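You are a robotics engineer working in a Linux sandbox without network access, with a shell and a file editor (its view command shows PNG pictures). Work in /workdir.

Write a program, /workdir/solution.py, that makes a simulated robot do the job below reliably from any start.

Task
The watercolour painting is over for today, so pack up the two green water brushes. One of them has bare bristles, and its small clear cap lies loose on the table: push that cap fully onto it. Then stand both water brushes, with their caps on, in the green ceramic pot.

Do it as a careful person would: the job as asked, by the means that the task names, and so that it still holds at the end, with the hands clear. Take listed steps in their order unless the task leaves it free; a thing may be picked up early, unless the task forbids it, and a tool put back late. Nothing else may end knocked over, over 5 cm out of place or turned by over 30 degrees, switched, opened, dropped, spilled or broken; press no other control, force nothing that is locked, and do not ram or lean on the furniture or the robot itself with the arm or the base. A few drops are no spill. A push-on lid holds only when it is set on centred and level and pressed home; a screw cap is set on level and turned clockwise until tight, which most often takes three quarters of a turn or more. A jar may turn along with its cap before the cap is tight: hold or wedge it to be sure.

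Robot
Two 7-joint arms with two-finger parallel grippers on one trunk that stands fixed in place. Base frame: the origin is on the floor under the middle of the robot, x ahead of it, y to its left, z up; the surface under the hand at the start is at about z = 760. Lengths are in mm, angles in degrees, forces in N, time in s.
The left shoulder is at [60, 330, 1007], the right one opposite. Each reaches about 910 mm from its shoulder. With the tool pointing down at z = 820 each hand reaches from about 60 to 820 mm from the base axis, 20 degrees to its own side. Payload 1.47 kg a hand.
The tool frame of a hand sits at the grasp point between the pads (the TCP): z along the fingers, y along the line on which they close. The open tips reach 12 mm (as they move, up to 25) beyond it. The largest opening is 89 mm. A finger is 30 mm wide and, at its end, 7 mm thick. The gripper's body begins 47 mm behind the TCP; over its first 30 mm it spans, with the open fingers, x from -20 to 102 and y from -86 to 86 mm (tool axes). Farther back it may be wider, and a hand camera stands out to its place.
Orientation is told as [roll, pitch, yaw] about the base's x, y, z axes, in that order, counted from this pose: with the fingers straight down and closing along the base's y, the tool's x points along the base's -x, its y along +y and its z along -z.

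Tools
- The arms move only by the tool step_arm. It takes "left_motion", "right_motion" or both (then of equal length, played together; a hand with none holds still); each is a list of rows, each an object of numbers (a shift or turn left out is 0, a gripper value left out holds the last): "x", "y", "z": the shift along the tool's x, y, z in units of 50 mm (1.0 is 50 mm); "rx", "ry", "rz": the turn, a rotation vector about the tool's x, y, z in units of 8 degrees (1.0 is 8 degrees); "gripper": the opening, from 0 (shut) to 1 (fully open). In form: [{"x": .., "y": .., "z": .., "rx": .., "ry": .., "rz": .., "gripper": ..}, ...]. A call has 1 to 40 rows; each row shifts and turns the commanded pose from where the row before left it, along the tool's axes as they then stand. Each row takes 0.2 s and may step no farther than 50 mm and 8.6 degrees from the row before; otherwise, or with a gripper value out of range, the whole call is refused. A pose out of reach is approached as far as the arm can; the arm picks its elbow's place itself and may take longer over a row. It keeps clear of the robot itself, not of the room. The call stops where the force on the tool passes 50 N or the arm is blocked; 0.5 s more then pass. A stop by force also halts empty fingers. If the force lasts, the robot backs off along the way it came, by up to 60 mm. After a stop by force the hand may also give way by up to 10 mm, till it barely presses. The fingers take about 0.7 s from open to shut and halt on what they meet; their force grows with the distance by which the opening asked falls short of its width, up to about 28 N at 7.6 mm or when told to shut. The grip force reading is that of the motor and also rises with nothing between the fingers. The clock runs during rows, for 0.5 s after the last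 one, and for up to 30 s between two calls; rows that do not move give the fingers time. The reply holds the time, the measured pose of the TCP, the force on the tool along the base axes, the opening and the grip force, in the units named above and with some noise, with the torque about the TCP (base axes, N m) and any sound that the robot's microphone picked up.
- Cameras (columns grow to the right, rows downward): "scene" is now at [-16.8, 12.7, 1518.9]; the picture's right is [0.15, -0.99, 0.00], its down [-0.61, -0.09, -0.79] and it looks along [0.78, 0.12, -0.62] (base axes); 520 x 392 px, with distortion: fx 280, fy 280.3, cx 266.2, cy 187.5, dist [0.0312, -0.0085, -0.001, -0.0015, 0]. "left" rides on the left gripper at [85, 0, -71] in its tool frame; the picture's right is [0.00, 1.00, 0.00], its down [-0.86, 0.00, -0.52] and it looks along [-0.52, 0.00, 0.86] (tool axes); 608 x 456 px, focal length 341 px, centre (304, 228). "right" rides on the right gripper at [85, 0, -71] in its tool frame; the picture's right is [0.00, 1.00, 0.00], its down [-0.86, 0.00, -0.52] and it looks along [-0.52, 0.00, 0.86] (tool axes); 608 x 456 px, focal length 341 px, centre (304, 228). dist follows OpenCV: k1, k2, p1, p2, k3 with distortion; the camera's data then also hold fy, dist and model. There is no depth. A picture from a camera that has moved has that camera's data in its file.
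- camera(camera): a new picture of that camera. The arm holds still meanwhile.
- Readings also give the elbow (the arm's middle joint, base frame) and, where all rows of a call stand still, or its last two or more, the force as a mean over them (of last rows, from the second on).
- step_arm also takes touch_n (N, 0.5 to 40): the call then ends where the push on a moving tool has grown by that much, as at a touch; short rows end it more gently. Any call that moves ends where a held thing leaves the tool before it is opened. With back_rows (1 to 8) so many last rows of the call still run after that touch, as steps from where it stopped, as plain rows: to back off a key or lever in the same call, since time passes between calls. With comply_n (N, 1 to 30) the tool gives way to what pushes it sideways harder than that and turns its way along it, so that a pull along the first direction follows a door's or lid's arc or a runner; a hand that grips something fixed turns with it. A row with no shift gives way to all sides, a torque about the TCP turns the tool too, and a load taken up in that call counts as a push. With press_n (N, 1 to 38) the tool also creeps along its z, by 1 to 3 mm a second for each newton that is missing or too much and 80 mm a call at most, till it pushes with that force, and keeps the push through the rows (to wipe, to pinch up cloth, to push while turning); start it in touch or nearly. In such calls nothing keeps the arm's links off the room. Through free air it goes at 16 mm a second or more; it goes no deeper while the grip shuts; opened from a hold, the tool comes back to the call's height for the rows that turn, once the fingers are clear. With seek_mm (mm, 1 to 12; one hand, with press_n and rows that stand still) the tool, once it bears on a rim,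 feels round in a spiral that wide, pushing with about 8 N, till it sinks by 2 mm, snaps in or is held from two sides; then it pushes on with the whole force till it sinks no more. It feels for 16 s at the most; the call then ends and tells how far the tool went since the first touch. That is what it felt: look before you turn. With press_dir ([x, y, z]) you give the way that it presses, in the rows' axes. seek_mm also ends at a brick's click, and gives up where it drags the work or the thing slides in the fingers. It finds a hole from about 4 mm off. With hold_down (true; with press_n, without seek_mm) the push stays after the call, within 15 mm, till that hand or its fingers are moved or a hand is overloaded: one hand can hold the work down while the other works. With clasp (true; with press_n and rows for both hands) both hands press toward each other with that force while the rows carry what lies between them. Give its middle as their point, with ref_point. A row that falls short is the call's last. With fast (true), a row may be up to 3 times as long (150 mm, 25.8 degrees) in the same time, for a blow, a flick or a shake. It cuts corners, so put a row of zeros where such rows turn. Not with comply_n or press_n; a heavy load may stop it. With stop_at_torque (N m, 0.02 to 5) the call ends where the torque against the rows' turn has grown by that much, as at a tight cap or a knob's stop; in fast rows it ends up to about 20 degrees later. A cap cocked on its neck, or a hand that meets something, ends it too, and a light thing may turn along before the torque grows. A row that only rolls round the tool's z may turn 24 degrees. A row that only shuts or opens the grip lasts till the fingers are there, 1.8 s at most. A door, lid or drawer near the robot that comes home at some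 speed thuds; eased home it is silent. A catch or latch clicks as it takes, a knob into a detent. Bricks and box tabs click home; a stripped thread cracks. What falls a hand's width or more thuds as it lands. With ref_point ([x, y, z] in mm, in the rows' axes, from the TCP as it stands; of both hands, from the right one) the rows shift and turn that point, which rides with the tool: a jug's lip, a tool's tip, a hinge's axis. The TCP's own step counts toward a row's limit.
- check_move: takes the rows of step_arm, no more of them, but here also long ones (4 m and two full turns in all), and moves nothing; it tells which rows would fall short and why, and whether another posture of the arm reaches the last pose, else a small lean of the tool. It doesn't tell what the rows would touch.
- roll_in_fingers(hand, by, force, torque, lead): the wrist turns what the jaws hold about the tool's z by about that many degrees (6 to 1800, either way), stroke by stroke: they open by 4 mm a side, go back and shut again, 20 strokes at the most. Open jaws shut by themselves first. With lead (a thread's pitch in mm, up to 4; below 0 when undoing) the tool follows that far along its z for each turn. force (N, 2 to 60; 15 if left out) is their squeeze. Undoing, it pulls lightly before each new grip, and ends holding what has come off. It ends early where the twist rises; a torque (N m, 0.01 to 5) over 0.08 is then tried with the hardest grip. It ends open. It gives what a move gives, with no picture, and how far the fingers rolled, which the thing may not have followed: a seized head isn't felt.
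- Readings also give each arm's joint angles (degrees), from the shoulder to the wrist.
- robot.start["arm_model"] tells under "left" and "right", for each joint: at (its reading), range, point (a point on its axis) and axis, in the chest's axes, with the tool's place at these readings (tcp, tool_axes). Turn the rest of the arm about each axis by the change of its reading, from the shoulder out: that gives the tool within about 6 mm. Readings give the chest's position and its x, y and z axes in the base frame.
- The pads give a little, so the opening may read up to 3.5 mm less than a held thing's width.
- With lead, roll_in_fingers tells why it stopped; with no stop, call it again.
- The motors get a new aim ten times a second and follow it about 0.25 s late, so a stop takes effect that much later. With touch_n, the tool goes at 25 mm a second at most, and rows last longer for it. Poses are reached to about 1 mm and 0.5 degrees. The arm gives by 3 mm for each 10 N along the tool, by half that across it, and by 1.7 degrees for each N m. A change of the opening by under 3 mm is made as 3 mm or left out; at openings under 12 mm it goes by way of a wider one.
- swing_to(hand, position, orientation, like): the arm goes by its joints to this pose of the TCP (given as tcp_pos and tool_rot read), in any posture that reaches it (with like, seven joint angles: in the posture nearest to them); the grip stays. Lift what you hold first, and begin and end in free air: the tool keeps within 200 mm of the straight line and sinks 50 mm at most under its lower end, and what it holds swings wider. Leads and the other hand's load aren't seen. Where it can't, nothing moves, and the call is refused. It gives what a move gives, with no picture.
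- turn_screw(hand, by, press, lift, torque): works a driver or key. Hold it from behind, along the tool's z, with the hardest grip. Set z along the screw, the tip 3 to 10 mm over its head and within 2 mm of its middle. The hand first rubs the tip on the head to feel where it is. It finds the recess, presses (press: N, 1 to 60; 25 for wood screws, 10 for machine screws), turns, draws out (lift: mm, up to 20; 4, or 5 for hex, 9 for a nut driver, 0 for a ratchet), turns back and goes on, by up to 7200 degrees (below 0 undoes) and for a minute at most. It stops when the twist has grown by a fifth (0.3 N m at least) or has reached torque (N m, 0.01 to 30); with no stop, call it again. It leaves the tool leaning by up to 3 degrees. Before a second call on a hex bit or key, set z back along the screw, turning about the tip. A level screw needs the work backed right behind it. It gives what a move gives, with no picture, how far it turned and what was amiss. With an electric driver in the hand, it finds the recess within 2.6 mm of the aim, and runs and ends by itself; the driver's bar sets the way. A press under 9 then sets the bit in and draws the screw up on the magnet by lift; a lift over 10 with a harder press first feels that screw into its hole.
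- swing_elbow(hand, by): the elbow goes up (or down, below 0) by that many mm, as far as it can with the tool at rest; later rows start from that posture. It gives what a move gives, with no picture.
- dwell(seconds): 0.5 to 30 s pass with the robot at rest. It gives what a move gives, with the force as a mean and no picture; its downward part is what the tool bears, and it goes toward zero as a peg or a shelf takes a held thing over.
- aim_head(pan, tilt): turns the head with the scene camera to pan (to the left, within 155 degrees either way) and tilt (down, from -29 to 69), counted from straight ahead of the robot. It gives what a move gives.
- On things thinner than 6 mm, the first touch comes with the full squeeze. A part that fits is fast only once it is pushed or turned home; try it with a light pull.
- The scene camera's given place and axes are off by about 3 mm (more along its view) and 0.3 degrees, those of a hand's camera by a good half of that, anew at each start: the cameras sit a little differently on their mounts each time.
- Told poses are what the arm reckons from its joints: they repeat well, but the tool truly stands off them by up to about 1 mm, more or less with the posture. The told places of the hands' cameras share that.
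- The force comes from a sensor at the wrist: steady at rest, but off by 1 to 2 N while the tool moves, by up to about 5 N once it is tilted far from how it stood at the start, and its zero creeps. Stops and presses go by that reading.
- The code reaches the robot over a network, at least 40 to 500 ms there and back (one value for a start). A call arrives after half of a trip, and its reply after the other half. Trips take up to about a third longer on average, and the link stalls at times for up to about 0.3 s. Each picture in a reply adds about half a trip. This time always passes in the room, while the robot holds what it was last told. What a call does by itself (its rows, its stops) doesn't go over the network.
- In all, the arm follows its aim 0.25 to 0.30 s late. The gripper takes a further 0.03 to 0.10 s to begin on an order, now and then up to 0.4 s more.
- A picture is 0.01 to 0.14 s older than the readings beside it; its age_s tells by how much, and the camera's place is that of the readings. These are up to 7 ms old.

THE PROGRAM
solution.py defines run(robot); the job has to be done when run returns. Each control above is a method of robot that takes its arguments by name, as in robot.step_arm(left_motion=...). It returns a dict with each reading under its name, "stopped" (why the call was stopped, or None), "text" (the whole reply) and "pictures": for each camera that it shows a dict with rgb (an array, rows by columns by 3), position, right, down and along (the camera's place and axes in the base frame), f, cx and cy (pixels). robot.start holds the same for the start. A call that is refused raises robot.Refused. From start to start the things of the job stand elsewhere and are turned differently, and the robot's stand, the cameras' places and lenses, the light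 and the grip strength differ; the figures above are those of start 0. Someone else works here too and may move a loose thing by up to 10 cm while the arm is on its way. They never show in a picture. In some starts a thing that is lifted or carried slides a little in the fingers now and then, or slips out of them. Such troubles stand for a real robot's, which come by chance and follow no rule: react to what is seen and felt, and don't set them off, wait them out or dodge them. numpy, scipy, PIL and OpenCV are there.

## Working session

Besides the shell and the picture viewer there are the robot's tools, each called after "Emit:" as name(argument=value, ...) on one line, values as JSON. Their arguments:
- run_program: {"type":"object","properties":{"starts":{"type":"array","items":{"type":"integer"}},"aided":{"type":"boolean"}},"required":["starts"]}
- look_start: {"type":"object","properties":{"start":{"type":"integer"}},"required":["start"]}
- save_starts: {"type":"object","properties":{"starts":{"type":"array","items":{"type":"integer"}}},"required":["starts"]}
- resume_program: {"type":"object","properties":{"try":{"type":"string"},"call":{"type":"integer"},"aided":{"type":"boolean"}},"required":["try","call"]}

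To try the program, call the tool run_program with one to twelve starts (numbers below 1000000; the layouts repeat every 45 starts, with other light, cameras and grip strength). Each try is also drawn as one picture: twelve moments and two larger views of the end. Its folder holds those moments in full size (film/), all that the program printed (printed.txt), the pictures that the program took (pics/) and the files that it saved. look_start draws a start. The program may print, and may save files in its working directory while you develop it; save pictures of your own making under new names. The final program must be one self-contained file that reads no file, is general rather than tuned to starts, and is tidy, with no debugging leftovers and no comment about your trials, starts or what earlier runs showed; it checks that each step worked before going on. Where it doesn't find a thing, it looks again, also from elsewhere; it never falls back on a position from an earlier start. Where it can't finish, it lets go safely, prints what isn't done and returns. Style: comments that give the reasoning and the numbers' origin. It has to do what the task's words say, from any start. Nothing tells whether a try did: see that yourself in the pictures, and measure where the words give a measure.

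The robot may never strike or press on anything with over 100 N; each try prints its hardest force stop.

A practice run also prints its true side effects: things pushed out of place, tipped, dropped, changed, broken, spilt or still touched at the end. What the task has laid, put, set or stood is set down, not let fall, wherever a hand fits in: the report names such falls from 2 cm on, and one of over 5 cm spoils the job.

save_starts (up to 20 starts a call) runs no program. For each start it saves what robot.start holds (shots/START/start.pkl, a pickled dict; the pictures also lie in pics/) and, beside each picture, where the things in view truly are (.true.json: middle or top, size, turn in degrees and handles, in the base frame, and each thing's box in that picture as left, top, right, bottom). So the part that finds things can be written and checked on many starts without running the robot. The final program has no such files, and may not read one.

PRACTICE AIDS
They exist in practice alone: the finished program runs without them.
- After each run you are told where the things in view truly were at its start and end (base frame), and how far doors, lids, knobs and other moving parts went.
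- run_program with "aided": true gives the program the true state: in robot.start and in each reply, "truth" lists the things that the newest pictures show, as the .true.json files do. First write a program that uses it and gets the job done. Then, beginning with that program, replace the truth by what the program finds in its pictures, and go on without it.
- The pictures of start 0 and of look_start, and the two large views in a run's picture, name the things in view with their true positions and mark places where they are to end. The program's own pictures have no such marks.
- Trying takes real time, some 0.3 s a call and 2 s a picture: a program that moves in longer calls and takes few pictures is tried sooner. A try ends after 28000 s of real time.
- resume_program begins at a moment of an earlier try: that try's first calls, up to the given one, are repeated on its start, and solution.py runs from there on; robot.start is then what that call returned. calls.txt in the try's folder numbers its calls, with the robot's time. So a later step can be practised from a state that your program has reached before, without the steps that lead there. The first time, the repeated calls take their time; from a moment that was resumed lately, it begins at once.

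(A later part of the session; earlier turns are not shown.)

Emit:
run_program(starts=[684,1357,1364,1369,1372,1391,1381,1387,1375,1377,1388,1371], aided=true)

```text
start 684: the program ran to its end; ended at 454 s after 241 calls; force stops 0; side effects: none; picture: runs/046_start684/film.png
truly, at the start (base frame, mm): painting water brush middle [602.0, -182.0, 768.0], turned -179.0 degrees; brush pot top [278.0, 157.0, 767.0], turned -128.0 degrees; spare water brush middle [655.0, 197.0, 768.0], turned -79.0 degrees; stamped watercolour card middle [617.0, -9.0, 760.0], its own corners [[534.0, 87.0, 760.0], [543.0, -131.0, 760.0], [672.0, -125.0, 760.0], [744.0, 96.0, 760.0]], 100% lying open; brush pot middle [278.0, 157.0, 810.0], turned -128.0 degrees; black gesso jar lid middle [619.0, 270.0, 814.0], turned 5.0 degrees; black gesso jar middle [619.0, 270.0, 789.0], turned 5.0 degrees; black disc magnet middle [779.0, -187.0, 770.0], turned -98.0 degrees; spare water brush cap middle [596.0, 185.0, 771.0], turned -79.0 degrees; black disc magnet middle [778.0, -207.0, 770.0], turned -84.0 degrees; black disc magnet middle [780.0, -225.0, 770.0], turned -87.0 degrees; quarter sheet of kitchen paper middle [675.0, -345.0, 760.0], its own corners [[613.0, -298.0, 760.0], [628.0, -407.0, 760.0], [737.0, -392.0, 760.0], [722.0, -283.0, 760.0]], 100% lying open; black disc magnet middle [797.0, -187.0, 770.0], turned -70.0 degrees; black disc magnet middle [796.0, -204.0, 770.0], turned -102.0 degrees; black disc magnet middle [798.0, -222.0, 770.0], turned -85.0 degrees; heat tool switch middle [669.0, 375.0, 804.0], slid to 0.0 (shut 0.0, open 8.0)
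truly, at the end (base frame, mm): painting water brush middle [296.0, 138.0, 840.0], turned -106.0 degrees; brush pot top [278.0, 157.0, 767.0], turned -128.0 degrees; spare water brush middle [277.0, 136.0, 836.0], turned -19.0 degrees; flat gesso brush middle [609.0, 534.0, 765.0], turned -2.0 degrees; white art board middle [610.0, -500.0, 761.0], turned -3.0 degrees; heat tool cord middle [645.0, 540.0, 767.0]; black ink pad lid middle [610.0, -720.0, 774.0], turned -94.0 degrees; black ink pad middle [610.0, -720.0, 767.0], turned -94.0 degrees; heat tool middle [672.0, 411.0, 782.0], turned 86.0 degrees; black gesso jar lid middle [619.0, 270.0, 814.0], turned 5.0 degrees; quarter sheet of kitchen paper middle [675.0, -345.0, 760.0], its own corners [[613.0, -298.0, 760.0], [628.0, -407.0, 760.0], [737.0, -392.0, 760.0], [722.0, -283.0, 760.0]], 100% lying open; black gesso jar middle [619.0, 270.0, 789.0], turned 5.0 degrees; peony rubber stamp middle [790.0, -575.0, 771.0], turned -95.0 degrees; sprig rubber stamp middle [780.0, -470.0, 771.0], turned -86.0 degrees; tulip rubber stamp middle [785.0, -685.0, 771.0], turned -87.0 degrees; upper clip handle middle [662.0, 235.0, 770.0], turned to -0.0 degrees (shut 0.0, open 24.0)
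truly, parts that move: heat tool switch slides from 0 (shut) to 8 (open) mm: 0 at the start, 0 to 0 on the way, 0 at the end; upper clip handle turns from 0 (shut) to 24 (open) degrees: -0 at the start, -0 to -0 on the way, -0 at the end; journal cover turns from 0 (shut) to 189 (open) degrees: -0 at the start, -0 to -0 on the way, -0 at the end

start 1357: the program ran to its end; ended at 455 s after 310 calls; force stops 0; side effects: none; picture: runs/046_start1357/film.png
truly, at the start (base frame, mm): painting water brush middle [652.0, -182.0, 768.0], turned -179.0 degrees; spare water brush middle [705.0, 197.0, 768.0], turned -79.0 degrees; brush pot middle [332.0, 180.0, 810.0], turned -97.0 degrees; black ink pad lid middle [660.0, -720.0, 774.0], turned -94.0 degrees; black gesso jar lid middle [669.0, 270.0, 814.0], turned 5.0 degrees; black ink pad middle [660.0, -720.0, 767.0], turned -94.0 degrees; white art board middle [660.0, -500.0, 761.0], turned -3.0 degrees; black gesso jar middle [669.0, 270.0, 789.0], turned 5.0 degrees; spare water brush cap middle [646.0, 185.0, 771.0], turned -79.0 degrees; heat tool switch middle [719.0, 375.0, 804.0], slid to 0.0 (shut 0.0, open 8.0); upper clip handle middle [712.0, 235.0, 770.0], turned to -0.0 degrees (shut 0.0, open 24.0); wide letter clip middle [715.0, 231.0, 764.0], turned -142.0 degrees; heat tool middle [721.0, 411.0, 782.0], turned 86.0 degrees; painting water brush cap middle [750.0, 180.0, 765.0], turned -112.0 degrees; tulip rubber stamp middle [835.0, -685.0, 771.0], turned -87.0 degrees; peony rubber stamp middle [840.0, -575.0, 771.0], turned -95.0 degrees
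truly, at the end (base frame, mm): painting water brush middle [311.0, 168.0, 838.0], turned -71.0 degrees; spare water brush middle [340.0, 174.0, 831.0], turned 41.0 degrees; flat gesso brush middle [659.0, 534.0, 765.0], turned -2.0 degrees; white art board middle [660.0, -500.0, 761.0], turned -3.0 degrees; heat tool cord middle [695.0, 540.0, 767.0]; black ink pad lid middle [660.0, -720.0, 774.0], turned -94.0 degrees; black ink pad middle [660.0, -720.0, 767.0], turned -94.0 degrees; heat tool middle [721.0, 411.0, 782.0], turned 86.0 degrees; black gesso jar lid middle [669.0, 270.0, 814.0], turned 5.0 degrees; quarter sheet of kitchen paper middle [725.0, -345.0, 760.0], its own corners [[663.0, -298.0, 760.0], [678.0, -407.0, 760.0], [787.0, -392.0, 760.0], [772.0, -283.0, 760.0]], 100% lying open; black gesso jar middle [669.0, 270.0, 789.0], turned 5.0 degrees; painting water brush cap middle [292.0, 166.0, 895.0], turned -12.0 degrees; spare water brush cap middle [358.0, 145.0, 880.0], turned 41.0 degrees; brush pot middle [332.0, 180.0, 810.0], turned -97.0 degrees; peony rubber stamp middle [840.0, -575.0, 771.0], turned -95.0 degrees; sprig rubber stamp middle [830.0, -470.0, 771.0], turned -86.0 degrees
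truly, parts that move: heat tool switch slides from 0 (shut) to 8 (open) mm: 0 at the start, 0 to 0 on the way, 0 at the end; upper clip handle turns from 0 (shut) to 24 (open) degrees: -0 at the start, -0 to -0 on the way, -0 at the end; journal cover turns from 0 (shut) to 189 (open) degrees: -0 at the start, -0 to -0 on the way, -0 at the end
Trying again: the left arm was stopped: stopped in row 2 (right hand): the held thing left the tool; the commanded pose is now the measured one.

start 1364: the program ran to its end; ended at 401 s after 244 calls; force stops 0; side effects: none; picture: runs/046_start1364/film.png
truly, at the start (base frame, mm): painting water brush middle [602.0, -232.0, 768.0], turned -179.0 degrees; brush pot top [345.0, 256.0, 767.0], turned -15.0 degrees; spare water brush middle [655.0, 147.0, 768.0], turned -79.0 degrees; brush pot middle [345.0, 256.0, 810.0], turned -15.0 degrees; stamped watercolour card middle [617.0, -59.0, 760.0], its own corners [[534.0, 37.0, 760.0], [543.0, -181.0, 760.0], [672.0, -175.0, 760.0], [744.0, 46.0, 760.0]], 100% lying open; black gesso jar lid middle [619.0, 220.0, 814.0], turned 5.0 degrees; black gesso jar middle [619.0, 220.0, 789.0], turned 5.0 degrees; spare water brush cap middle [596.0, 135.0, 771.0], turned -79.0 degrees; heat tool switch middle [669.0, 325.0, 804.0], slid to 0.0 (shut 0.0, open 8.0); upper clip handle middle [662.0, 185.0, 770.0], turned to -0.0 degrees (shut 0.0, open 24.0); wide letter clip middle [665.0, 181.0, 764.0], turned -142.0 degrees; black disc magnet middle [779.0, -237.0, 770.0], turned -98.0 degrees; quarter sheet of kitchen paper middle [675.0, -395.0, 760.0], its own corners [[613.0, -348.0, 760.0], [628.0, -457.0, 760.0], [737.0, -442.0, 760.0],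 [722.0, -333.0, 760.0]], 100% lying open; black disc magnet middle [778.0, -257.0, 770.0], turned -84.0 degrees; heat tool middle [672.0, 361.0, 782.0], turned 86.0 degrees; black disc magnet middle [780.0, -275.0, 770.0], turned -87.0 degrees
truly, at the end (base frame, mm): painting water brush middle [351.0, 231.0, 840.0], turned -108.0 degrees; brush pot top [345.0, 256.0, 767.0], turned -15.0 degrees; spare water brush middle [366.0, 242.0, 838.0], turned 14.0 degrees; white art board middle [610.0, -550.0, 761.0], turned -3.0 degrees; flat gesso brush middle [609.0, 484.0, 765.0], turned -2.0 degrees; heat tool cord middle [645.0, 490.0, 767.0]; black ink pad lid middle [610.0, -770.0, 774.0], turned -94.0 degrees; black ink pad middle [610.0, -770.0, 767.0], turned -94.0 degrees; spare water brush cap middle [370.0, 223.0, 895.0], turned 14.0 degrees; quarter sheet of kitchen paper middle [675.0, -395.0, 760.0], its own corners [[613.0, -348.0, 760.0], [628.0, -457.0, 760.0], [737.0, -442.0, 760.0], [722.0, -333.0, 760.0]], 100% lying open; heat tool middle [672.0, 361.0, 782.0], turned 86.0 degrees; painting water brush cap middle [356.0, 218.0, 898.0], turned -10.0 degrees; brush pot middle [345.0, 256.0, 810.0], turned -15.0 degrees; sprig rubber stamp middle [780.0, -520.0, 771.0], turned -86.0 degrees; peony rubber stamp middle [790.0, -625.0, 771.0], turned -95.0 degrees; black gesso jar lid middle [619.0, 220.0, 814.0], turned 5.0 degrees
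truly, parts that move: heat tool switch slides from 0 (shut) to 8 (open) mm: 0 at the start, 0 to 0 on the way, 0 at the end; upper clip handle turns from 0 (shut) to 24 (open) degrees: -0 at the start, -0 to -0 on the way, -0 at the end; journal cover turns from 0 (shut) to 189 (open) degrees: -0 at the start, -0 to -0 on the way, -0 at the end

start 1369: the program ran to its end; ended at 1805 s after 1042 calls; force stops 0; side effects: none; picture: runs/046_start1369/film.png
truly, at the start (base frame, mm): painting water brush middle [652.0, -132.0, 768.0], turned -179.0 degrees; brush pot top [345.0, 250.0, 767.0], turned -67.0 degrees; spare water brush middle [705.0, 247.0, 768.0], turned -79.0 degrees; brush pot middle [345.0, 250.0, 810.0], turned -67.0 degrees; black ink pad lid middle [660.0, -670.0, 774.0], turned -94.0 degrees; black ink pad middle [660.0, -670.0, 767.0], turned -94.0 degrees; white art board middle [660.0, -450.0, 761.0], turned -3.0 degrees; black gesso jar lid middle [669.0, 320.0, 814.0], turned 5.0 degrees; spare water brush cap middle [646.0, 235.0, 771.0], turned -79.0 degrees; tulip rubber stamp middle [835.0, -635.0, 771.0], turned -87.0 degrees; peony rubber stamp middle [840.0, -525.0, 771.0], turned -95.0 degrees; black gesso jar middle [669.0, 320.0, 789.0], turned 5.0 degrees; sprig rubber stamp middle [830.0, -420.0, 771.0], turned -86.0 degrees; quarter sheet of kitchen paper middle [725.0, -295.0, 760.0], its own corners [[663.0, -248.0, 760.0], [678.0, -357.0, 760.0], [787.0, -342.0, 760.0], [772.0, -233.0, 760.0]], 100% lying open
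truly, at the end (base frame, mm): painting water brush middle [352.0, 242.0, 831.0], turned -118.0 degrees; spare water brush middle [341.0, 226.0, 840.0], turned 2.0 degrees; flat gesso brush middle [659.0, 584.0, 765.0], turned -2.0 degrees; black ink pad lid middle [660.0, -670.0, 774.0], turned -94.0 degrees; black ink pad middle [660.0, -670.0, 767.0], turned -94.0 degrees; white art board middle [660.0, -450.0, 761.0], turned -3.0 degrees; heat tool cord middle [697.0, 590.0, 767.0]; heat tool middle [722.0, 461.0, 782.0], turned 86.0 degrees; black gesso jar lid middle [669.0, 320.0, 814.0], turned 5.0 degrees; brush pot middle [344.0, 251.0, 810.0], turned -68.0 degrees; spare water brush cap middle [337.0, 211.0, 897.0], turned 2.0 degrees; painting water brush cap middle [359.0, 209.0, 881.0], turned -50.0 degrees; black gesso jar middle [669.0, 320.0, 789.0], turned 5.0 degrees; upper clip handle middle [712.0, 285.0, 770.0], turned to -0.0 degrees (shut 0.0, open 24.0); quarter sheet of kitchen paper middle [725.0, -295.0, 760.0], its own corners [[663.0, -248.0, 760.0], [678.0, -357.0, 760.0], [787.0, -342.0, 760.0], [772.0, -233.0, 760.0]], 100% lying open; peony rubber stamp middle [840.0, -525.0, 771.0], turned -95.0 degrees
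truly, parts that move: upper clip handle turns from 0 (shut) to 24 (open) degrees: -0 at the start, -0 to -0 on the way, -0 at the end; heat tool switch slides from 0 (shut) to 8 (open) mm: 0 at the start, 0 to 0 on the way, 0 at the end; journal cover turns from 0 (shut) to 189 (open) degrees: -0 at the start, -0 to -0 on the way, -0 at the end
Trying again: the cap has shifted in the fingers.
Trying again: the right arm was stopped: stopped in row 9 (right hand): the held thing left the tool; the commanded pose is now the measured one.
Trying again: the left arm was stopped: stopped in row 5 (left hand): the held thing left the tool; the commanded pose is now the measured one.
Trying again: the fingers did not close on the cap.
Trying again: a finger met something 6 mm above the table.
Trying again: the left arm was stopped: stopped in row 6 (left hand): the held thing left the tool; the commanded pose is now the measured one.

start 1372: the program ran to its end; ended at 393 s after 235 calls; force stops 0; side effects: none; picture: runs/046_start1372/film.png
truly, at the start (base frame, mm): painting water brush middle [652.0, -132.0, 768.0], turned -179.0 degrees; brush pot top [328.0, 218.0, 767.0], turned -132.0 degrees; spare water brush middle [705.0, 247.0, 768.0], turned -79.0 degrees; brush pot middle [328.0, 218.0, 810.0], turned -132.0 degrees; white art board middle [660.0, -450.0, 761.0], turned -3.0 degrees; black ink pad lid middle [660.0, -670.0, 774.0], turned -94.0 degrees; black ink pad middle [660.0, -670.0, 767.0], turned -94.0 degrees; black gesso jar lid middle [669.0, 320.0, 814.0], turned 5.0 degrees; spare water brush cap middle [646.0, 235.0, 771.0], turned -79.0 degrees; black gesso jar middle [669.0, 320.0, 789.0], turned 5.0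 degrees
truly, at the end (base frame, mm): painting water brush middle [330.0, 193.0, 840.0], turned -93.0 degrees; brush pot top [328.0, 218.0, 767.0], turned -132.0 degrees; spare water brush middle [341.0, 210.0, 831.0], turned 14.0 degrees; flat gesso brush middle [659.0, 584.0, 765.0], turned -2.0 degrees; black ink pad lid middle [660.0, -670.0, 774.0], turned -94.0 degrees; black ink pad middle [660.0, -670.0, 767.0], turned -94.0 degrees; white art board middle [660.0, -450.0, 761.0], turned -3.0 degrees; heat tool cord middle [695.0, 590.0, 767.0]; heat tool middle [722.0, 461.0, 782.0], turned 86.0 degrees; black gesso jar lid middle [669.0, 320.0, 814.0], turned 5.0 degrees; black gesso jar middle [669.0, 320.0, 789.0], turned 5.0 degrees; brush pot middle [328.0, 218.0, 810.0], turned -132.0 degrees; spare water brush cap middle [347.0, 179.0, 882.0], turned 14.0 degrees; painting water brush cap middle [330.0, 177.0, 897.0], turned -51.0 degrees; upper clip handle middle [712.0, 285.0, 770.0], turned to -0.0 degrees (shut 0.0, open 24.0); quarter sheet of kitchen paper middle [725.0, -295.0, 760.0], its own corners [[663.0, -248.0, 760.0], [678.0, -357.0, 760.0], [787.0, -342.0, 760.0], [772.0, -233.0, 760.0]], 100% lying open
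truly, parts that move: upper clip handle turns from 0 (shut) to 24 (open) degrees: -0 at the start, -0 to -0 on the way, -0 at the end; heat tool switch slides from 0 (shut) to 8 (open) mm: 0 at the start, 0 to 0 on the way, 0 at the end; journal cover turns from 0 (shut) to 189 (open) degrees: -0 at the start, -0 to -0 on the way, -0 at the end

start 1391: the program ran to its end; ended at 403 s after 279 calls; force stops 0; side effects: none; picture: runs/046_start1391/film.png
truly, at the start (base frame, mm): painting water brush middle [652.0, -182.0, 768.0], turned -179.0 degrees; spare water brush middle [705.0, 197.0, 768.0], turned -79.0 degrees; brush pot middle [324.0, 248.0, 810.0], turned -50.0 degrees; black gesso jar lid middle [669.0, 270.0, 814.0], turned 5.0 degrees; black gesso jar middle [669.0, 270.0, 789.0], turned 5.0 degrees; heat tool switch middle [719.0, 375.0, 804.0], slid to 0.0 (shut 0.0, open 8.0); stamped watercolour card middle [667.0, -9.0, 760.0], its own corners [[584.0, 87.0, 760.0], [593.0, -131.0, 760.0], [722.0, -125.0, 760.0], [794.0, 96.0, 760.0]], 100% lying open; heat tool middle [722.0, 411.0, 782.0], turned 86.0 degrees; spare water brush cap middle [646.0, 185.0, 771.0], turned -79.0 degrees; flat gesso brush middle [659.0, 534.0, 765.0], turned -2.0 degrees; upper clip handle middle [712.0, 235.0, 770.0], turned to -0.0 degrees (shut 0.0, open 24.0); wide letter clip middle [715.0, 231.0, 764.0], turned -142.0 degrees; heat tool cord middle [695.0, 540.0, 767.0]
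truly, at the end (base frame, mm): painting water brush middle [318.0, 223.0, 840.0], turned -56.0 degrees; spare water brush middle [331.0, 237.0, 831.0], turned -171.0 degrees; flat gesso brush middle [659.0, 534.0, 765.0], turned -2.0 degrees; white art board middle [660.0, -500.0, 761.0], turned -3.0 degrees; heat tool cord middle [695.0, 540.0, 767.0]; black ink pad lid middle [660.0, -720.0, 774.0], turned -94.0 degrees; black ink pad middle [660.0, -720.0, 767.0], turned -94.0 degrees; heat tool middle [722.0, 411.0, 782.0], turned 86.0 degrees; brush pot middle [324.0, 248.0, 810.0], turned -50.0 degrees; painting water brush cap middle [313.0, 208.0, 897.0], turned 29.0 degrees; spare water brush cap middle [328.0, 205.0, 882.0], turned -171.0 degrees; black gesso jar lid middle [669.0, 270.0, 814.0], turned 5.0 degrees; quarter sheet of kitchen paper middle [725.0, -345.0, 760.0], its own corners [[663.0, -298.0, 760.0], [678.0, -407.0, 760.0], [787.0, -392.0, 760.0], [772.0, -283.0, 760.0]], 100% lying open; black gesso jar middle [669.0, 270.0, 789.0], turned 5.0 degrees; peony rubber stamp middle [840.0, -575.0, 771.0], turned -95.0 degrees; sprig rubber stamp middle [830.0, -470.0, 771.0], turned -86.0 degrees
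truly, parts that move: heat tool switch slides from 0 (shut) to 8 (open) mm: 0 at the start, 0 to 0 on the way, 0 at the end; upper clip handle turns from 0 (shut) to 24 (open) degrees: -0 at the start, -0 to -0 on the way, -0 at the end; journal cover turns from 0 (shut) to 189 (open) degrees: -0 at the start, -0 to -0 on the way, -0 at the end
Trying again: the left arm was stopped: stopped in row 2 (left hand): the held thing left the tool; the commanded pose is now the measured one.

start 1381: the program ran to its end; ended at 434 s after 244 calls; force stops 0; side effects: none; picture: runs/046_start1381/film.png
truly, at the start (base frame, mm): painting water brush middle [652.0, -182.0, 768.0], turned -179.0 degrees; brush pot top [357.0, 122.0, 767.0], turned 144.0 degrees; spare water brush middle [705.0, 197.0, 768.0], turned -79.0 degrees; brush pot middle [357.0, 122.0, 810.0], turned 144.0 degrees; black ink pad lid middle [660.0, -720.0, 774.0], turned -94.0 degrees; black ink pad middle [660.0, -720.0, 767.0], turned -94.0 degrees; white art board middle [660.0, -500.0, 761.0], turned -3.0 degrees; black gesso jar lid middle [669.0, 270.0, 814.0], turned 5.0 degrees; black gesso jar middle [669.0, 270.0, 789.0], turned 5.0 degrees; spare water brush cap middle [646.0, 185.0, 771.0], turned -79.0 degrees; heat tool switch middle [719.0, 375.0, 804.0], slid to 0.0 (shut 0.0, open 8.0); upper clip handle middle [712.0, 235.0, 770.0], turned to -0.0 degrees (shut 0.0, open 24.0); wide letter clip middle [715.0, 231.0, 764.0], turned -142.0 degrees; heat tool middle [722.0, 411.0, 782.0], turned 86.0 degrees; tulip rubber stamp middle [835.0, -685.0, 771.0], turned -87.0 degrees; peony rubber stamp middle [840.0, -575.0, 771.0], turned -95.0 degrees
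truly, at the end (base frame, mm): painting water brush middle [351.0, 97.0, 840.0], turned -120.0 degrees; brush pot top [357.0, 122.0, 767.0], turned 144.0 degrees; spare water brush middle [368.0, 112.0, 832.0], turned 39.0 degrees; flat gesso brush middle [659.0, 534.0, 765.0], turned -2.0 degrees; white art board middle [660.0, -500.0, 761.0], turned -3.0 degrees; heat tool cord middle [695.0, 540.0, 767.0]; black ink pad lid middle [660.0, -720.0, 774.0], turned -94.0 degrees; black ink pad middle [660.0, -720.0, 767.0], turned -94.0 degrees; heat tool middle [722.0, 411.0, 782.0], turned 86.0 degrees; black gesso jar lid middle [669.0, 270.0, 814.0], turned 5.0 degrees; quarter sheet of kitchen paper middle [725.0, -345.0, 760.0], its own corners [[663.0, -298.0, 760.0], [678.0, -407.0, 760.0], [787.0, -392.0, 760.0], [772.0, -283.0, 760.0]], 100% lying open; black gesso jar middle [669.0, 270.0, 789.0], turned 5.0 degrees; peony rubber stamp middle [840.0, -575.0, 771.0], turned -95.0 degrees; sprig rubber stamp middle [830.0, -470.0, 771.0], turned -86.0 degrees
truly, parts that move: heat tool switch slides from 0 (shut) to 8 (open) mm: 0 at the start, 0 to 0 on the way, 0 at the end; upper clip handle turns from 0 (shut) to 24 (open) degrees: -0 at the start, -0 to -0 on the way, -0 at the end; journal cover turns from 0 (shut) to 189 (open) degrees: -0 at the start, -0 to -0 on the way, -0 at the end

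start 1387: the program ran to its end; ended at 443 s after 243 calls; force stops 0; side effects: none; picture: runs/046_start1387/film.png
truly, at the start (base frame, mm): painting water brush middle [652.0, -232.0, 768.0], turned -179.0 degrees; spare water brush middle [705.0, 147.0, 768.0], turned -79.0 degrees; heat tool switch middle [719.0, 325.0, 804.0], slid to 0.0 (shut 0.0, open 8.0); black gesso jar lid middle [669.0, 220.0, 814.0], turned 5.0 degrees; heat tool middle [722.0, 361.0, 782.0], turned 86.0 degrees; brush pot middle [371.0, 472.0, 810.0], turned -69.0 degrees; flat gesso brush middle [659.0, 484.0, 765.0], turned -2.0 degrees; black gesso jar middle [669.0, 220.0, 789.0], turned 5.0 degrees; heat tool cord middle [695.0, 490.0, 767.0]; upper clip handle middle [712.0, 185.0, 770.0], turned to -0.0 degrees (shut 0.0, open 24.0); spare water brush cap middle [646.0, 135.0, 771.0], turned -79.0 degrees; matte medium cap middle [844.0, 168.0, 863.0], turned -38.0 degrees; painting water brush cap middle [750.0, 130.0, 765.0], turned -112.0 degrees; matte medium bottle middle [844.0, 168.0, 814.0], turned -38.0 degrees; journal cover middle [883.0, 265.0, 786.0], turned to -0.0 degrees (shut 0.0, open 189.0); stamped watercolour card middle [667.0, -59.0, 760.0], its own corners [[584.0, 37.0, 760.0], [593.0, -181.0, 760.0], [722.0, -175.0, 760.0], [794.0, 46.0, 760.0]], 100% lying open
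truly, at the end (base frame, mm): painting water brush middle [367.0, 447.0, 840.0], turned -87.0 degrees; spare water brush middle [380.0, 462.0, 831.0], turned 2.0 degrees; painting water brush cap middle [365.0, 432.0, 898.0], turned -28.0 degrees; spare water brush cap middle [381.0, 429.0, 881.0], turned 2.0 degrees; brush pot middle [371.0, 472.0, 810.0], turned -69.0 degrees; white art board middle [660.0, -550.0, 761.0], turned -3.0 degrees; flat gesso brush middle [659.0, 484.0, 765.0], turned -2.0 degrees; heat tool cord middle [695.0, 490.0, 767.0]; black ink pad lid middle [660.0, -770.0, 774.0], turned -94.0 degrees; black ink pad middle [660.0, -770.0, 767.0], turned -94.0 degrees; quarter sheet of kitchen paper middle [725.0, -395.0, 760.0], its own corners [[663.0, -348.0, 760.0], [678.0, -457.0, 760.0], [787.0, -442.0, 760.0], [772.0, -333.0, 760.0]], 100% lying open; heat tool middle [722.0, 361.0, 782.0], turned 86.0 degrees; sprig rubber stamp middle [830.0, -520.0, 771.0], turned -86.0 degrees; black gesso jar lid middle [669.0, 220.0, 814.0], turned 5.0 degrees
truly, parts that move: heat tool switch slides from 0 (shut) to 8 (open) mm: 0 at the start, 0 to 0 on the way, 0 at the end; upper clip handle turns from 0 (shut) to 24 (open) degrees: -0 at the start, -0 to -0 on the way, -0 at the end; journal cover turns from 0 (shut) to 189 (open) degrees: -0 at the start, -0 to -0 on the way, -0 at the end; plant spray bottle trigger turns from 0 (shut) to 20 (open) degrees: -0 at the start, -0 to -0 on the way, -0 at the end

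start 1375: the program ran to its end; ended at 529 s after 338 calls; force stops 0; side effects: none; picture: runs/046_start1375/film.png
truly, at the start (base frame, mm): painting water brush middle [652.0, -232.0, 768.0], turned -179.0 degrees; spare water brush middle [705.0, 147.0, 768.0], turned -79.0 degrees; brush pot middle [397.0, 435.0, 810.0], turned 51.0 degrees; black gesso jar lid middle [669.0, 220.0, 814.0], turned 5.0 degrees; stamped watercolour card middle [667.0, -58.0, 760.0], its own corners [[584.0, 37.0, 760.0], [593.0, -180.0, 760.0], [722.0, -174.0, 760.0], [794.0, 46.0, 760.0]], 100% lying open; black gesso jar middle [669.0, 220.0, 789.0], turned 5.0 degrees; spare water brush cap middle [646.0, 135.0, 771.0], turned -79.0 degrees; heat tool switch middle [719.0, 325.0, 804.0], slid to 0.0 (shut 0.0, open 8.0)
truly, at the end (base frame, mm): painting water brush middle [402.0, 410.0, 840.0], turned -105.0 degrees; brush pot top [397.0, 435.0, 767.0], turned 51.0 degrees; spare water brush middle [409.0, 429.0, 831.0], turned 31.0 degrees; painting water brush cap middle [405.0, 395.0, 898.0], turned 1.0 degrees; spare water brush cap middle [421.0, 398.0, 881.0], turned 31.0 degrees; brush pot middle [397.0, 435.0, 810.0], turned 51.0 degrees; white art board middle [660.0, -550.0, 761.0], turned -3.0 degrees; flat gesso brush middle [659.0, 484.0, 765.0], turned -2.0 degrees; heat tool cord middle [695.0, 490.0, 767.0]; black ink pad lid middle [660.0, -770.0, 774.0], turned -94.0 degrees; black ink pad middle [660.0, -770.0, 767.0], turned -94.0 degrees; quarter sheet of kitchen paper middle [725.0, -395.0, 760.0], its own corners [[663.0, -348.0, 760.0], [678.0, -457.0, 760.0], [787.0, -442.0, 760.0], [772.0, -333.0, 760.0]],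 100% lying open; heat tool middle [721.0, 361.0, 782.0], turned 86.0 degrees; black gesso jar lid middle [669.0, 220.0, 814.0], turned 5.0 degrees; sprig rubber stamp middle [830.0, -520.0, 771.0], turned -86.0 degrees
truly, parts that move: heat tool switch slides from 0 (shut) to 8 (open) mm: 0 at the start, 0 to 0 on the way, 0 at the end; upper clip handle turns from 0 (shut) to 24 (open) degrees: -0 at the start, -0 to -0 on the way, -0 at the end; journal cover turns from 0 (shut) to 189 (open) degrees: -0 at the start, -0 to -0 on the way, -0 at the end; plant spray bottle trigger turns from 0 (shut) to 20 (open) degrees: -0 at the start, -0 to -0 on the way, -0 at the end
Trying again: the cap has shifted in the fingers.
Trying again: the right arm was stopped: stopped in row 8 (right hand): the held thing left the tool; the commanded pose is now the measured one.

start 1377: the program ran to its end; ended at 383 s after 249 calls; force stops 0; side effects: none; picture: runs/046_start1377/film.png
truly, at the start (base frame, mm): painting water brush middle [702.0, -182.0, 768.0], turned -179.0 degrees; spare water brush middle [755.0, 197.0, 768.0], turned -79.0 degrees; brush pot middle [565.0, 437.0, 810.0], turned -93.0 degrees; stamped watercolour card middle [717.0, -9.0, 760.0], its own corners [[634.0, 87.0, 760.0], [643.0, -131.0, 760.0], [772.0, -125.0, 760.0], [844.0, 96.0, 760.0]], 100% lying open; black gesso jar lid middle [719.0, 270.0, 814.0], turned 5.0 degrees; spare water brush cap middle [696.0, 185.0, 771.0], turned -79.0 degrees; black gesso jar middle [719.0, 270.0, 789.0], turned 5.0 degrees; heat tool switch middle [769.0, 375.0, 804.0], slid to 0.0 (shut 0.0, open 8.0); upper clip handle middle [762.0, 235.0, 770.0], turned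 to -0.0 degrees (shut 0.0, open 24.0); wide letter clip middle [765.0, 231.0, 764.0], turned -142.0 degrees
truly, at the end (base frame, mm): painting water brush middle [570.0, 412.0, 840.0], turned -122.0 degrees; spare water brush middle [558.0, 428.0, 831.0], turned -43.0 degrees; spare water brush cap middle [551.0, 396.0, 881.0], turned -43.0 degrees; painting water brush cap middle [569.0, 397.0, 898.0], turned -26.0 degrees; brush pot middle [565.0, 437.0, 810.0], turned -93.0 degrees; flat gesso brush middle [709.0, 534.0, 765.0], turned -2.0 degrees; white art board middle [710.0, -500.0, 761.0], turned -3.0 degrees; heat tool cord middle [745.0, 540.0, 767.0]; black ink pad lid middle [710.0, -720.0, 774.0], turned -94.0 degrees; black ink pad middle [710.0, -720.0, 767.0], turned -94.0 degrees; heat tool middle [772.0, 411.0, 782.0], turned 86.0 degrees; black gesso jar lid middle [719.0, 270.0, 814.0], turned 5.0 degrees; black gesso jar middle [719.0, 270.0, 789.0], turned 5.0 degrees
truly, parts that move: heat tool switch slides from 0 (shut) to 8 (open) mm: 0 at the start, 0 to 0 on the way, 0 at the end; upper clip handle turns from 0 (shut) to 24 (open) degrees: -0 at the start, -0 to -0 on the way, -0 at the end; journal cover turns from 0 (shut) to 189 (open) degrees: -0 at the start, -0 to -0 on the way, -0 at the end

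start 1388: the program ran to its end; ended at 369 s after 240 calls; force stops 0; side effects: none; picture: runs/046_start1388/film.png
truly, at the start (base frame, mm): painting water brush middle [602.0, -182.0, 768.0], turned -179.0 degrees; spare water brush middle [655.0, 197.0, 768.0], turned -79.0 degrees; brush pot middle [380.0, 0.0, 810.0], turned 52.0 degrees; stamped watercolour card middle [617.0, -9.0, 760.0], its own corners [[534.0, 87.0, 760.0], [543.0, -131.0, 760.0], [672.0, -125.0, 760.0], [744.0, 96.0, 760.0]], 100% lying open; black gesso jar lid middle [619.0, 270.0, 814.0], turned 5.0 degrees; spare water brush cap middle [596.0, 185.0, 771.0], turned -79.0 degrees; black gesso jar middle [619.0, 270.0, 789.0], turned 5.0 degrees; quarter sheet of kitchen paper middle [675.0, -345.0, 760.0], its own corners [[613.0, -298.0, 760.0], [628.0, -407.0, 760.0], [737.0, -392.0, 760.0], [722.0, -283.0, 760.0]], 100% lying open; upper clip handle middle [662.0, 235.0, 770.0], turned to -0.0 degrees (shut 0.0, open 24.0); heat tool switch middle [669.0, 375.0, 804.0], slid to 0.0 (shut 0.0, open 8.0); wide letter clip middle [665.0, 231.0, 764.0], turned -142.0 degrees; black disc magnet middle [779.0, -187.0, 770.0], turned -98.0 degrees; black disc magnet middle [778.0, -207.0, 770.0], turned -84.0 degrees; black disc magnet middle [780.0, -225.0, 770.0], turned -87.0 degrees; black disc magnet middle [797.0, -187.0, 770.0], turned -70.0 degrees; black disc magnet middle [796.0, -204.0, 770.0], turned -102.0 degrees
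truly, at the end (base frame, mm): painting water brush middle [367.0, -6.0, 831.0], turned -35.0 degrees; spare water brush middle [387.0, -12.0, 831.0], turned 8.0 degrees; flat gesso brush middle [609.0, 534.0, 765.0], turned -2.0 degrees; white art board middle [610.0, -500.0, 761.0], turned -3.0 degrees; heat tool cord middle [645.0, 540.0, 767.0]; black ink pad lid middle [610.0, -720.0, 774.0], turned -94.0 degrees; black ink pad middle [610.0, -720.0, 767.0], turned -94.0 degrees; heat tool middle [672.0, 411.0, 782.0], turned 86.0 degrees; black gesso jar lid middle [619.0, 270.0, 814.0], turned 5.0 degrees; quarter sheet of kitchen paper middle [675.0, -345.0, 760.0], its own corners [[613.0, -298.0, 760.0], [628.0, -407.0, 760.0], [737.0, -392.0, 760.0], [722.0, -283.0, 760.0]], 100% lying open; black gesso jar middle [619.0, 270.0, 789.0], turned 5.0 degrees; peony rubber stamp middle [790.0, -575.0, 771.0], turned -95.0 degrees; sprig rubber stamp middle [780.0, -470.0, 771.0], turned -86.0 degrees; tulip rubber stamp middle [785.0, -685.0, 771.0], turned -87.0 degrees; upper clip handle middle [662.0, 235.0, 770.0], turned to -0.0 degrees (shut 0.0, open 24.0); wide letter clip middle [665.0, 231.0, 764.0], turned -142.0 degrees
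truly, parts that move: upper clip handle turns from 0 (shut) to 24 (open) degrees: -0 at the start, -0 to -0 on the way, -0 at the end; heat tool switch slides from 0 (shut) to 8 (open) mm: 0 at the start, 0 to 0 on the way, 0 at the end; journal cover turns from 0 (shut) to 189 (open) degrees: -0 at the start, -0 to -0 on the way, -0 at the end

start 1371: the program ran to its end; ended at 413 s after 241 calls; force stops 0; side effects: none; picture: runs/046_start1371/film.png
truly, at the start (base frame, mm): painting water brush middle [702.0, -232.0, 768.0], turned -179.0 degrees; spare water brush middle [755.0, 147.0, 768.0], turned -79.0 degrees; brush pot middle [520.0, -218.0, 810.0], turned -178.0 degrees; black gesso jar lid middle [719.0, 220.0, 814.0], turned 5.0 degrees; spare water brush cap middle [696.0, 135.0, 771.0], turned -79.0 degrees; black gesso jar middle [719.0, 220.0, 789.0], turned 5.0 degrees; upper clip handle middle [762.0, 185.0, 770.0], turned to -0.0 degrees (shut 0.0, open 24.0); wide letter clip middle [765.0, 181.0, 764.0], turned -142.0 degrees; stamped watercolour card middle [717.0, -59.0, 760.0], its own corners [[634.0, 37.0, 760.0], [643.0, -181.0, 760.0], [772.0, -175.0, 760.0], [844.0, 46.0, 760.0]], 100% lying open; heat tool switch middle [769.0, 325.0, 804.0], slid to 0.0 (shut 0.0, open 8.0); painting water brush cap middle [800.0, 130.0, 765.0], turned -112.0 degrees; heat tool middle [772.0, 361.0, 782.0], turned 86.0 degrees
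truly, at the end (base frame, mm): painting water brush middle [500.0, -235.0, 840.0], turned -105.0 degrees; brush pot top [520.0, -218.0, 767.0], turned -178.0 degrees; spare water brush middle [509.0, -216.0, 831.0], turned -127.0 degrees; painting water brush cap middle [489.0, -242.0, 899.0], turned -16.0 degrees; flat gesso brush middle [709.0, 484.0, 765.0], turned -2.0 degrees; white art board middle [710.0, -550.0, 761.0], turned -3.0 degrees; spare water brush cap middle [476.0, -221.0, 880.0], turned -127.0 degrees; heat tool cord middle [745.0, 490.0, 767.0]; black ink pad lid middle [710.0, -770.0, 774.0], turned -94.0 degrees; brush pot middle [520.0, -218.0, 810.0], turned -178.0 degrees; black ink pad middle [710.0, -770.0, 767.0], turned -94.0 degrees; quarter sheet of kitchen paper middle [775.0, -395.0, 760.0], its own corners [[713.0, -348.0, 760.0], [728.0, -457.0, 760.0], [837.0, -442.0, 760.0], [822.0, -333.0, 760.0]], 100% lying open; heat tool middle [772.0, 361.0, 782.0], turned 86.0 degrees
truly, parts that move: upper clip handle turns from 0 (shut) to 24 (open) degrees: -0 at the start, -0 to -0 on the way, -0 at the end; heat tool switch slides from 0 (shut) to 8 (open) mm: 0 at the start, 0 to 0 on the way, 0 at the end; journal cover turns from 0 (shut) to 189 (open) degrees: -0 at the start, -0 to -0 on the way, -0 at the end
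```

```bash
cd /workdir; for d in runs/046*; do echo $d $(grep -c CHECK $d/trace.txt) $(grep -c SWING $d/trace.txt) $(grep " watch " $d/trace.txt | cut -d' ' -f4-); done; grep -h CHECK runs/046*/trace.txt | cut -c1-140 | head -20; grep -v -E " (way|park|caps|inspect|sight) " runs/046_start1369/trace.txt | cut -c1-190 | head -150
```

```text
runs/046_start1357 0 0 left [ 107. -36. 1035.] left [ 134. -22. 1033.]
runs/046_start1364 0 0 left [ 116. 35. 1033.] left [ 145. 48. 1034.]
runs/046_start1369 0 0 left [ 119. 33. 1034.] left [ 119. 31. 1032.] left [ 147. 45. 1034.]
runs/046_start1371 0 0 left [ 606. -522. 1036.] right [ 196. 41. 1090.] cpu 6.4
runs/046_start1372 0 0 left [ 100. 0. 1035.] left [ 129. 14. 1036.]
runs/046_start1375 0 0 left [ 323. 12. 1086.] cpu 6.8 left [ 202. 133. 1086.] cpu 3.3
runs/046_start1377 0 0 left [ 319. 217. 1032.] cpu 9.6 left [ 593. 99. 1036.] cpu 5.8
runs/046_start1381 0 0 left [ 76. -30. 1036.] cpu 3.6 left [ 106. -25. 1036.]
runs/046_start1387 0 0 left [ 299. 51. 1087.] cpu 7.7 left [ 420. 122. 1036.] cpu 6.3
runs/046_start1388 0 0 left [ 611. -221. 1035.] left [ 366. -326. 1037.]
runs/046_start1391 0 0 left [ 91. 28. 1039.] left [ 120. 42. 1036.]
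runs/046_start684 0 0 left [ 105. -27. 1102.] cpu 4.5 left [ 519. -64. 1036.] cpu 3.6
[24 54] survey {'left': array([ 2.66, -1.86, -2.2 ]), 'right': array([ 0.87, -0.79,  2.58])} {'left': array([1.1 , 1.  , 0.97]), 'right': array([0.97, 1.  , 1.03])} pot [344.26 249.5  860.  
[32 75] plan_grasp right bare brush cost 0.0 proper True [-65.9   0.   20.6] z[ 0.  0. -1.]
[32 75] plan_grasp left cap cost 4.2 proper False [ 2.  -0.  20.8] z[ 0.13 -0.06 -0.99]
[42 98] feel_down left early 2.4
[46 103] check_hold left cap c[-16.8   0.   22.5] w[-1.   -0.   -0.05] 12.3 true[-16.4  -0.9  22.3][-1.   -0.02 -0.09] [0.67]
[49 116] feel_down left early -0.4
[51 119] lay_down left left cap [615.5 150.  766.5] [-1.   -0.   -0.05]
[57 129] plan_grasp right bare brush cost 0.0 proper True [-65.9   0.   20.6] z[ 0.  0. -1.]
[57 129] plan_grasp left cap cost 0.0 proper True [15.5  0.  18.5] z[ 0.  0. -1.]
[69 156] feel_down right early 0.2
[73 160] check_hold right bare brush c[ 7.2  0.1 18. ] w[ 1.    0.   -0.05] 19.2 true[ 8.5 -0.7 20. ][ 0.99  0.01 -0.11] [0.87, 0.83]
[85 184] feel_down left early 2.2
[89 188] check_hold left cap c[-2.1 -0.1 23.2] w[-1.   -0.01  0.09] 12.0 true[-2.1 -1.  22.4][-1.    0.    0.05] [0.95]
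[89 188] plan_meeting right left [530. -39. 897.] z[ 0.28  0.2  -0.94] cpu 3.2
[94 206] check_hold left cap c[-1.  -0.1 22.6] w[-1.   -0.01  0.06] 12.0 true[ 0.5  0.2 19.6][-0.92 -0.34 -0.2 ] [0.88]
[95 206] check_hold right bare brush c[ 7.3  0.2 18. ] w[ 1.    0.   -0.05] 19.2 true[ 8.2  0.  17.9][ 0.99  0.02 -0.1 ] [0.84, 0.78]
[95 206] measure_cap right left cap c[ 0.8 -0.2 20.3] w[-1.   -0.01  0.06] 12.0 true[ 0.5  0.2 19.6][-0.92 -0.34 -0.2 ] [1.0]
[97 210] measure_brush right left bare brush c[ 6.7  0.2 17.1] w[ 0.99  0.   -0.1 ] 19.2 true[ 7.9  0.1 17.8][ 0.99  0.02 -0.1 ] | cap c[ 1.1 -0.  20.3] w[-1.   -0.01  0.06] 9.3 true[31.4 -1
[102 218] gap right left 30.7 F[-0.11 -0.81 -0.16] w 19.2 9.3
[103 220] gap right left 30.5 F[-0.52 -0.4   0.47] w 19.2 9.3
[106 225] check_hold left cap c[ 1.1 -0.  20.3] w[-1.   -0.01  0.06] 9.3 true[30.6 -1.  14.2][-0.92 -0.37 -0.12] [0.29]
[107 225] check_hold right bare brush c[ 7.2  0.2 17.1] w[ 0.99 -0.01 -0.1 ] 19.2 true[ 8.5  0.  17.4][ 0.99  0.03 -0.15] [0.79, 0.72]
[107 225] measure_cap right left cap c[ 3.2 -0.1 17.5] w[-1.   -0.01  0.06] 9.3 true[30.6 -1.  14.2][-0.92 -0.37 -0.12] [0.62]
[107 225] TROUBLE the cap has shifted in the fingers
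[113 242] feel_down left early 3.6
[115 245] lay_down left left cap [540.   14.5 766.5] [-0.    1.   -0.05]
[118 258] feel_down right early 0.5
[120 261] lay_down right right bare brush [ 540.  -336.   764.4] [0.   1.   0.05]
[120 261] empty_hands  cpu 3.5
[134 297] plan_grasp right bare brush cost 0.0 proper True [-65.9   0.   20.6] z[ 0.  0. -1.]
[134 297] plan_grasp left cap cost 0.0 proper True [15.5  0.  18.5] z[ 0.  0. -1.]
[143 318] feel_down right early 0.1
[147 322] check_hold right bare brush c[ 7.5 -0.  17.9] w[ 1.    0.01 -0.05] 19.2 true[ 7.6  0.3 18.2][ 0.99  0.01 -0.11] [0.9, 0.84]
[158 345] feel_down left early 2.3
[162 349] check_hold left cap c[-4.1 -0.3 22.6] w[-1.    0.    0.09] 12.3 true[-3.8  0.2 21.9][-1.   -0.01  0.04] [0.67]
[162 349] plan_meeting right left [530. -39. 897.] z[ 0.28  0.2  -0.94] cpu 3.4
[164 360] STOP stopped in row 9 (right hand): the held thing left the tool; the commanded pose is now the measured one
[164 360] HEARD thud
[164 360] TROUBLE the right arm was stopped: stopped in row 9 (right hand): the held thing left the tool; the commanded pose is now the measured one
[168 368] open_low right [519.9 -40.  813.2]
[171 381] feel_down left early -0.4
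[173 384] lay_down left left cap [540.  254.5 766.5] [-0.    1.   -0.05]
[173 384] empty_hands 
[179 396] look_into_pot 340 [346.97 248.75 860.  ] []
[195 434] plan_grasp right bare brush cost 0.0 proper True [-65.9  -0.   20.6] z[ 0.  0. -1.]
[195 434] plan_grasp left cap cost 0.0 proper True [15.5 -0.  18.5] z[ 0.  0. -1.]
[204 458] feel_down right early 0.4
[208 462] check_hold right bare brush c[ 7.4 -0.2 18.1] w[ 1.   -0.01 -0.05] 19.2 true[ 7.7  0.3 18.3][ 1.   -0.04 -0.05] [0.85, 0.77]
[218 483] feel_down left early 1.8
[222 487] check_hold left cap c[-3.7  0.1 21.7] w[-1.    0.01  0.02] 12.3 true[-3.4  1.3 23. ][-1.    0.01  0.05] [0.74]
[222 487] plan_meeting right left [530. 121. 897.] z[ 0.28  0.2  -0.94] cpu 3.5
[223 494] STOP stopped in row 5 (left hand): the held thing left the tool; the commanded pose is now the measured one
[223 494] TROUBLE the left arm was stopped: stopped in row 5 (left hand): the held thing left the tool; the commanded pose is now the measured one
[226 502] open_low left [559.9 400.  813.4]
[229 512] feel_down right early -0.6
[231 514] lay_down right right bare brush [510.  -96.  764.4] [0.   1.   0.05]
[231 514] empty_hands 
[309 694] plan_grasp right bare brush cost 0.0 proper True [-65.9   0.   20.6] z[ 0.  0. -1.]
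[309 694] plan_grasp left cap cost 0.0 proper True [15.5 -0.  18.5] z[ 0.  0. -1.]
[318 713] feel_down right early 0.1
[322 717] check_hold right bare brush c[ 7.4 -0.1 17.9] w[ 1.    0.   -0.06] 19.2 true[ 7.8 -0.4 17.9][ 1.   -0.03 -0.06] [0.87, 0.8]
[331 736] feel_down left early 2.0
[335 741] TROUBLE the fingers did not close on the cap
[338 750] feel_down right early -0.6
[340 753] lay_down right right bare brush [450.  -96.  764.4] [0.   1.   0.05]
[340 753] empty_hands 
[419 933] plan_grasp right bare brush cost 0.0 proper True [-65.9   0.   20.6] z[ 0.  0. -1.]
[419 933] plan_grasp left cap cost 0.0 proper True [15.5 -0.  18.5] z[ 0.  0. -1.]
[428 953] feel_down right early 0.2
[432 957] check_hold right bare brush c[ 7.6 -0.  17.9] w[ 1.   -0.01 -0.05] 19.2 true[ 7.4  0.1 17.9][ 1.   -0.05 -0.05] [0.9, 0.82]
[442 977] feel_down left early 5.9
[444 980] TROUBLE a finger met something 6 mm above the table
[447 988] feel_down right early -0.1
[449 992] lay_down right right bare brush [450.  -96.  764.4] [0.   1.   0.05]
[449 992] empty_hands 
[543 1204] plan_grasp right bare brush cost 0.0 proper True [-65.9   0.   20.6] z[ 0.  0. -1.]
[543 1204] plan_grasp left cap cost 0.0 proper True [15.5  0.  18.5] z[ 0.  0. -1.]
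[554 1230] feel_down right early 0.3
[558 1234] check_hold right bare brush c[ 8.8 -0.  17.8] w[ 1.   -0.01 -0.05] 19.2 true[ 8.  -0.7 18.1][ 1.   -0.04 -0.05] [0.89, 0.82]
[568 1254] feel_down left early 2.0
[572 1258] check_hold left cap c[-4.3  0.1 23.7] w[-0.99 -0.    0.1 ] 12.3 true[-2.2 -1.  22.2][1.   0.02 0.06] [0.62]
[572 1258] plan_meeting right left [531. 120. 897.] z[ 0.28  0.2  -0.94] cpu 4.1
[573 1266] STOP stopped in row 6 (left hand): the held thing left the tool; the commanded pose is now the measured one
[573 1266] TROUBLE the left arm was stopped: stopped in row 6 (left hand): the held thing left the tool; the commanded pose is now the measured one
[576 1273] open_low left [520.3 479.6 812.7]
[579 1282] feel_down right early 0.3
[581 1285] lay_down right right bare brush [450.  -96.  764.4] [0.   1.   0.05]
[581 1285] empty_hands  cpu 3.3
[593 1310] plan_grasp right bare brush cost 0.0 proper True [-65.9  -0.   20.6] z[ 0.  0. -1.]
[593 1310] plan_grasp left cap cost 0.0 proper True [15.5  0.  18.5] z[ 0.  0. -1.]
[604 1334] feel_down right early 0.3
[608 1338] check_hold right bare brush c[ 8.  -0.2 17.1] w[ 1.    0.   -0.06] 19.2 true[ 7.4 -0.7 17.2][ 1.   -0.04 -0.06] [0.88, 0.81]
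[617 1356] feel_down left early 2.0
[621 1360] check_hold left cap c[-5.   0.1 22.7] w[-1.    0.    0.07] 12.3 true[-3.5  1.6 22.7][-1.    0.01  0.05] [0.66]
[621 1360] plan_meeting right left [530. 121. 897.] z[ 0.28  0.2  -0.94] cpu 3.8
[625 1374] check_hold left cap c[-4.5 -0.1 23. ] w[-1.    0.    0.08] 12.3 true[-4.3  0.7 21. ][-0.92 -0.35 -0.17] [0.87]
[626 1374] check_hold right bare brush c[ 7.6 -0.  17.1] w[ 1.    0.   -0.06] 18.9 true[ 7.5  0.2 16.6][ 1.   -0.02 -0.06] [0.84, 0.78]
[626 1374] measure_cap right left cap c[-3.8 -0.1 22.1] w[-1.    0.    0.08] 12.3 true[-4.3  0.7 21. ][-0.92 -0.35 -0.17] [1.0]
[628 1379] measure_brush right left bare brush c[ 6.4 -0.  17.1] w[ 1.    0.   -0.09] 18.9 true[ 7.6  0.2 16.6][ 1.   -0.02 -0.06] | cap c[-3.3  0.2 22.1] w[-1.    0.    0.08] 12.3 true[-3.7
[631 1386] gap right left 0.9 F[ 0.11 -0.32  1.16] w 18.9 12.3
[635 1392] press 7 7.0 seq 3/0.7 5/0.7 6/0.6 7/0.4 F[-6.92  0.15  1.3 ]
[638 1396] press 0 0.1 seq 3/1.1 1/0.8 0/1.0 F[ 0.17 -0.15  2.83]
[641 1397] check_hold right bare brush c[ 7.1 -0.6 16.6] w[ 1.   -0.01 -0.04] 18.9 true[ 7.5  0.1 16.3][ 1.   -0.01 -0.08] [0.52]
[644 1404] regrip right left 176.0 w 0.0
[656 1420] HEARD snap
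[656 1420] press 44 21.6 seq -0/-3.4 1/-6.5 3/-7.0 5/-6.8 7/-7.0 9/-7.0 11/-7.6 13/-7.6 15/-7.6 17/-7.7 19/-7.7 22/-8.3 F[-21.61   0.83  -1.02]
[661 1426] press 0 0.4 seq 17/-8.2 12/-8.1 8/-8.1 3/-8.1 0/-8.0 F[-0.35  0.13  0.03]
[664 1428] check_hold right bare brush c[ 6.4  0.  16. ] w[ 1.   -0.01  0.05] 18.9 true[ 7.2  0.1 16.2][ 1.   -0.01 -0.04] [0.66]
[667 1434] regrip right left 135.0 w 12.0
[669 1437] press -3.6 -3.5 seq -2/0.5 -3/0.5 F[3.47 2.49 0.58]
[671 1440] press 0 -0.5 seq -2/0.4 -0/0.6 F[0.47 4.11 1.43]
[674 1441] check_hold right bare brush c[ 7.2 -1.1 16.3] w[ 1.   -0.04  0.07] 18.3 true[ 7.2  0.2 16.4][ 1.   -0.01  0.06] [0.59]
[678 1449] regrip right left 128 w 12.3
[685 1499] watch left [ 119.   33. 1034.]
[686 1499] check_hold left capped brush c[56.7 -0.1 16.7] w[-1.   -0.02 -0.03] 12.3 true[55.7  0.2 16.6][-0.88 -0.42  0.23] [0.61]
[689 1514] feel_down left early -5.4
[689 1514] put_in left 
[697 1532] look_into_pot 380 [347.15 249.93 860.  ] []
[701 1540] look_into_pot 340 [347.13 249.09 860.  ] []
[709 1556] plan_grasp left capped brush cost 1.4 proper True [127.8   1.6  24.3] z[-0.05  0.24 -0.97]
[718 1575] feel_down left early 1.7
[722 1579] check_hold left capped brush c[54.5  0.1 23.2] w[-1.    0.01 -0.04] 13.2 true[54.  -0.4 23.7][-1.    0.   -0.05] [0.72, 0.67]
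[726 1622] watch left [ 119.   31. 1032.]
[727 1622] check_hold left capped brush c[56.6 -0.1 22.2] w[-1.    0.   -0.05] 13.2 true[55.8 -0.5 22.4][-1.    0.01 -0.04] [0.61]
[730 1638] feel_down left early -0.7
[730 1638] put_in left 
[738 1655] look_into_pot 380 [347.21 249.65 860.  ] ['capped brush [346.6 244.9 770. ] [ 0.09 -0.26  0.96]']
[738 1655] plan_grasp left capped brush cost 4.7 proper False [51.9 -0.3 22.9] z[-0.08  0.09 -0.99]
[748 1680] feel_down left early 1.1
[752 1683] check_hold left capped brush c[-22.3  -0.   20.7] w[-1.    0.01 -0.06] 17.7 true[-23.    0.9  20.9][ 1.    0.02 -0.05] [0.79, 0.75]
[754 1695] feel_down left early 1.6
[756 1698] lay_down left left capped brush [420.   -8.  764.4] [-0.    1.    0.05]
[762 1710] plan_grasp left capped brush cost 0.0 proper True [127.8   0.   20.6] z[ 0.  0. -1.]
[771 1729] feel_down left early 1.6
[775 1733] check_hold left capped brush c[52.9 -0.3 19.2] w[-1.    0.01 -0.05] 13.2 true[52.5  0.7 19.9][ 1.   -0.01 -0.05] [0.71, 0.66]
[779 1765] watch left [ 147.   45. 1034.]
[780 1765] check_hold left capped brush c[53.9 -0.4 18.5] w[-1.    0.01 -0.05] 13.2 true[54.2 -0.2 19.5][ 1.   -0.01  0.06] [0.59]
[783 1780] feel_down left early 0.3
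[783 1780] put_in left 
[791 1798] look_into_pot 380 [345.96 249.89 860.  ] ['capped brush [345.6 283.8 770. ] [ 0.1  -0.57  0.81]', 'capped brush [343.6 242.1 770. ] [-0.04 -0.24  0.97]']
[791 1798] empty_hands 
```

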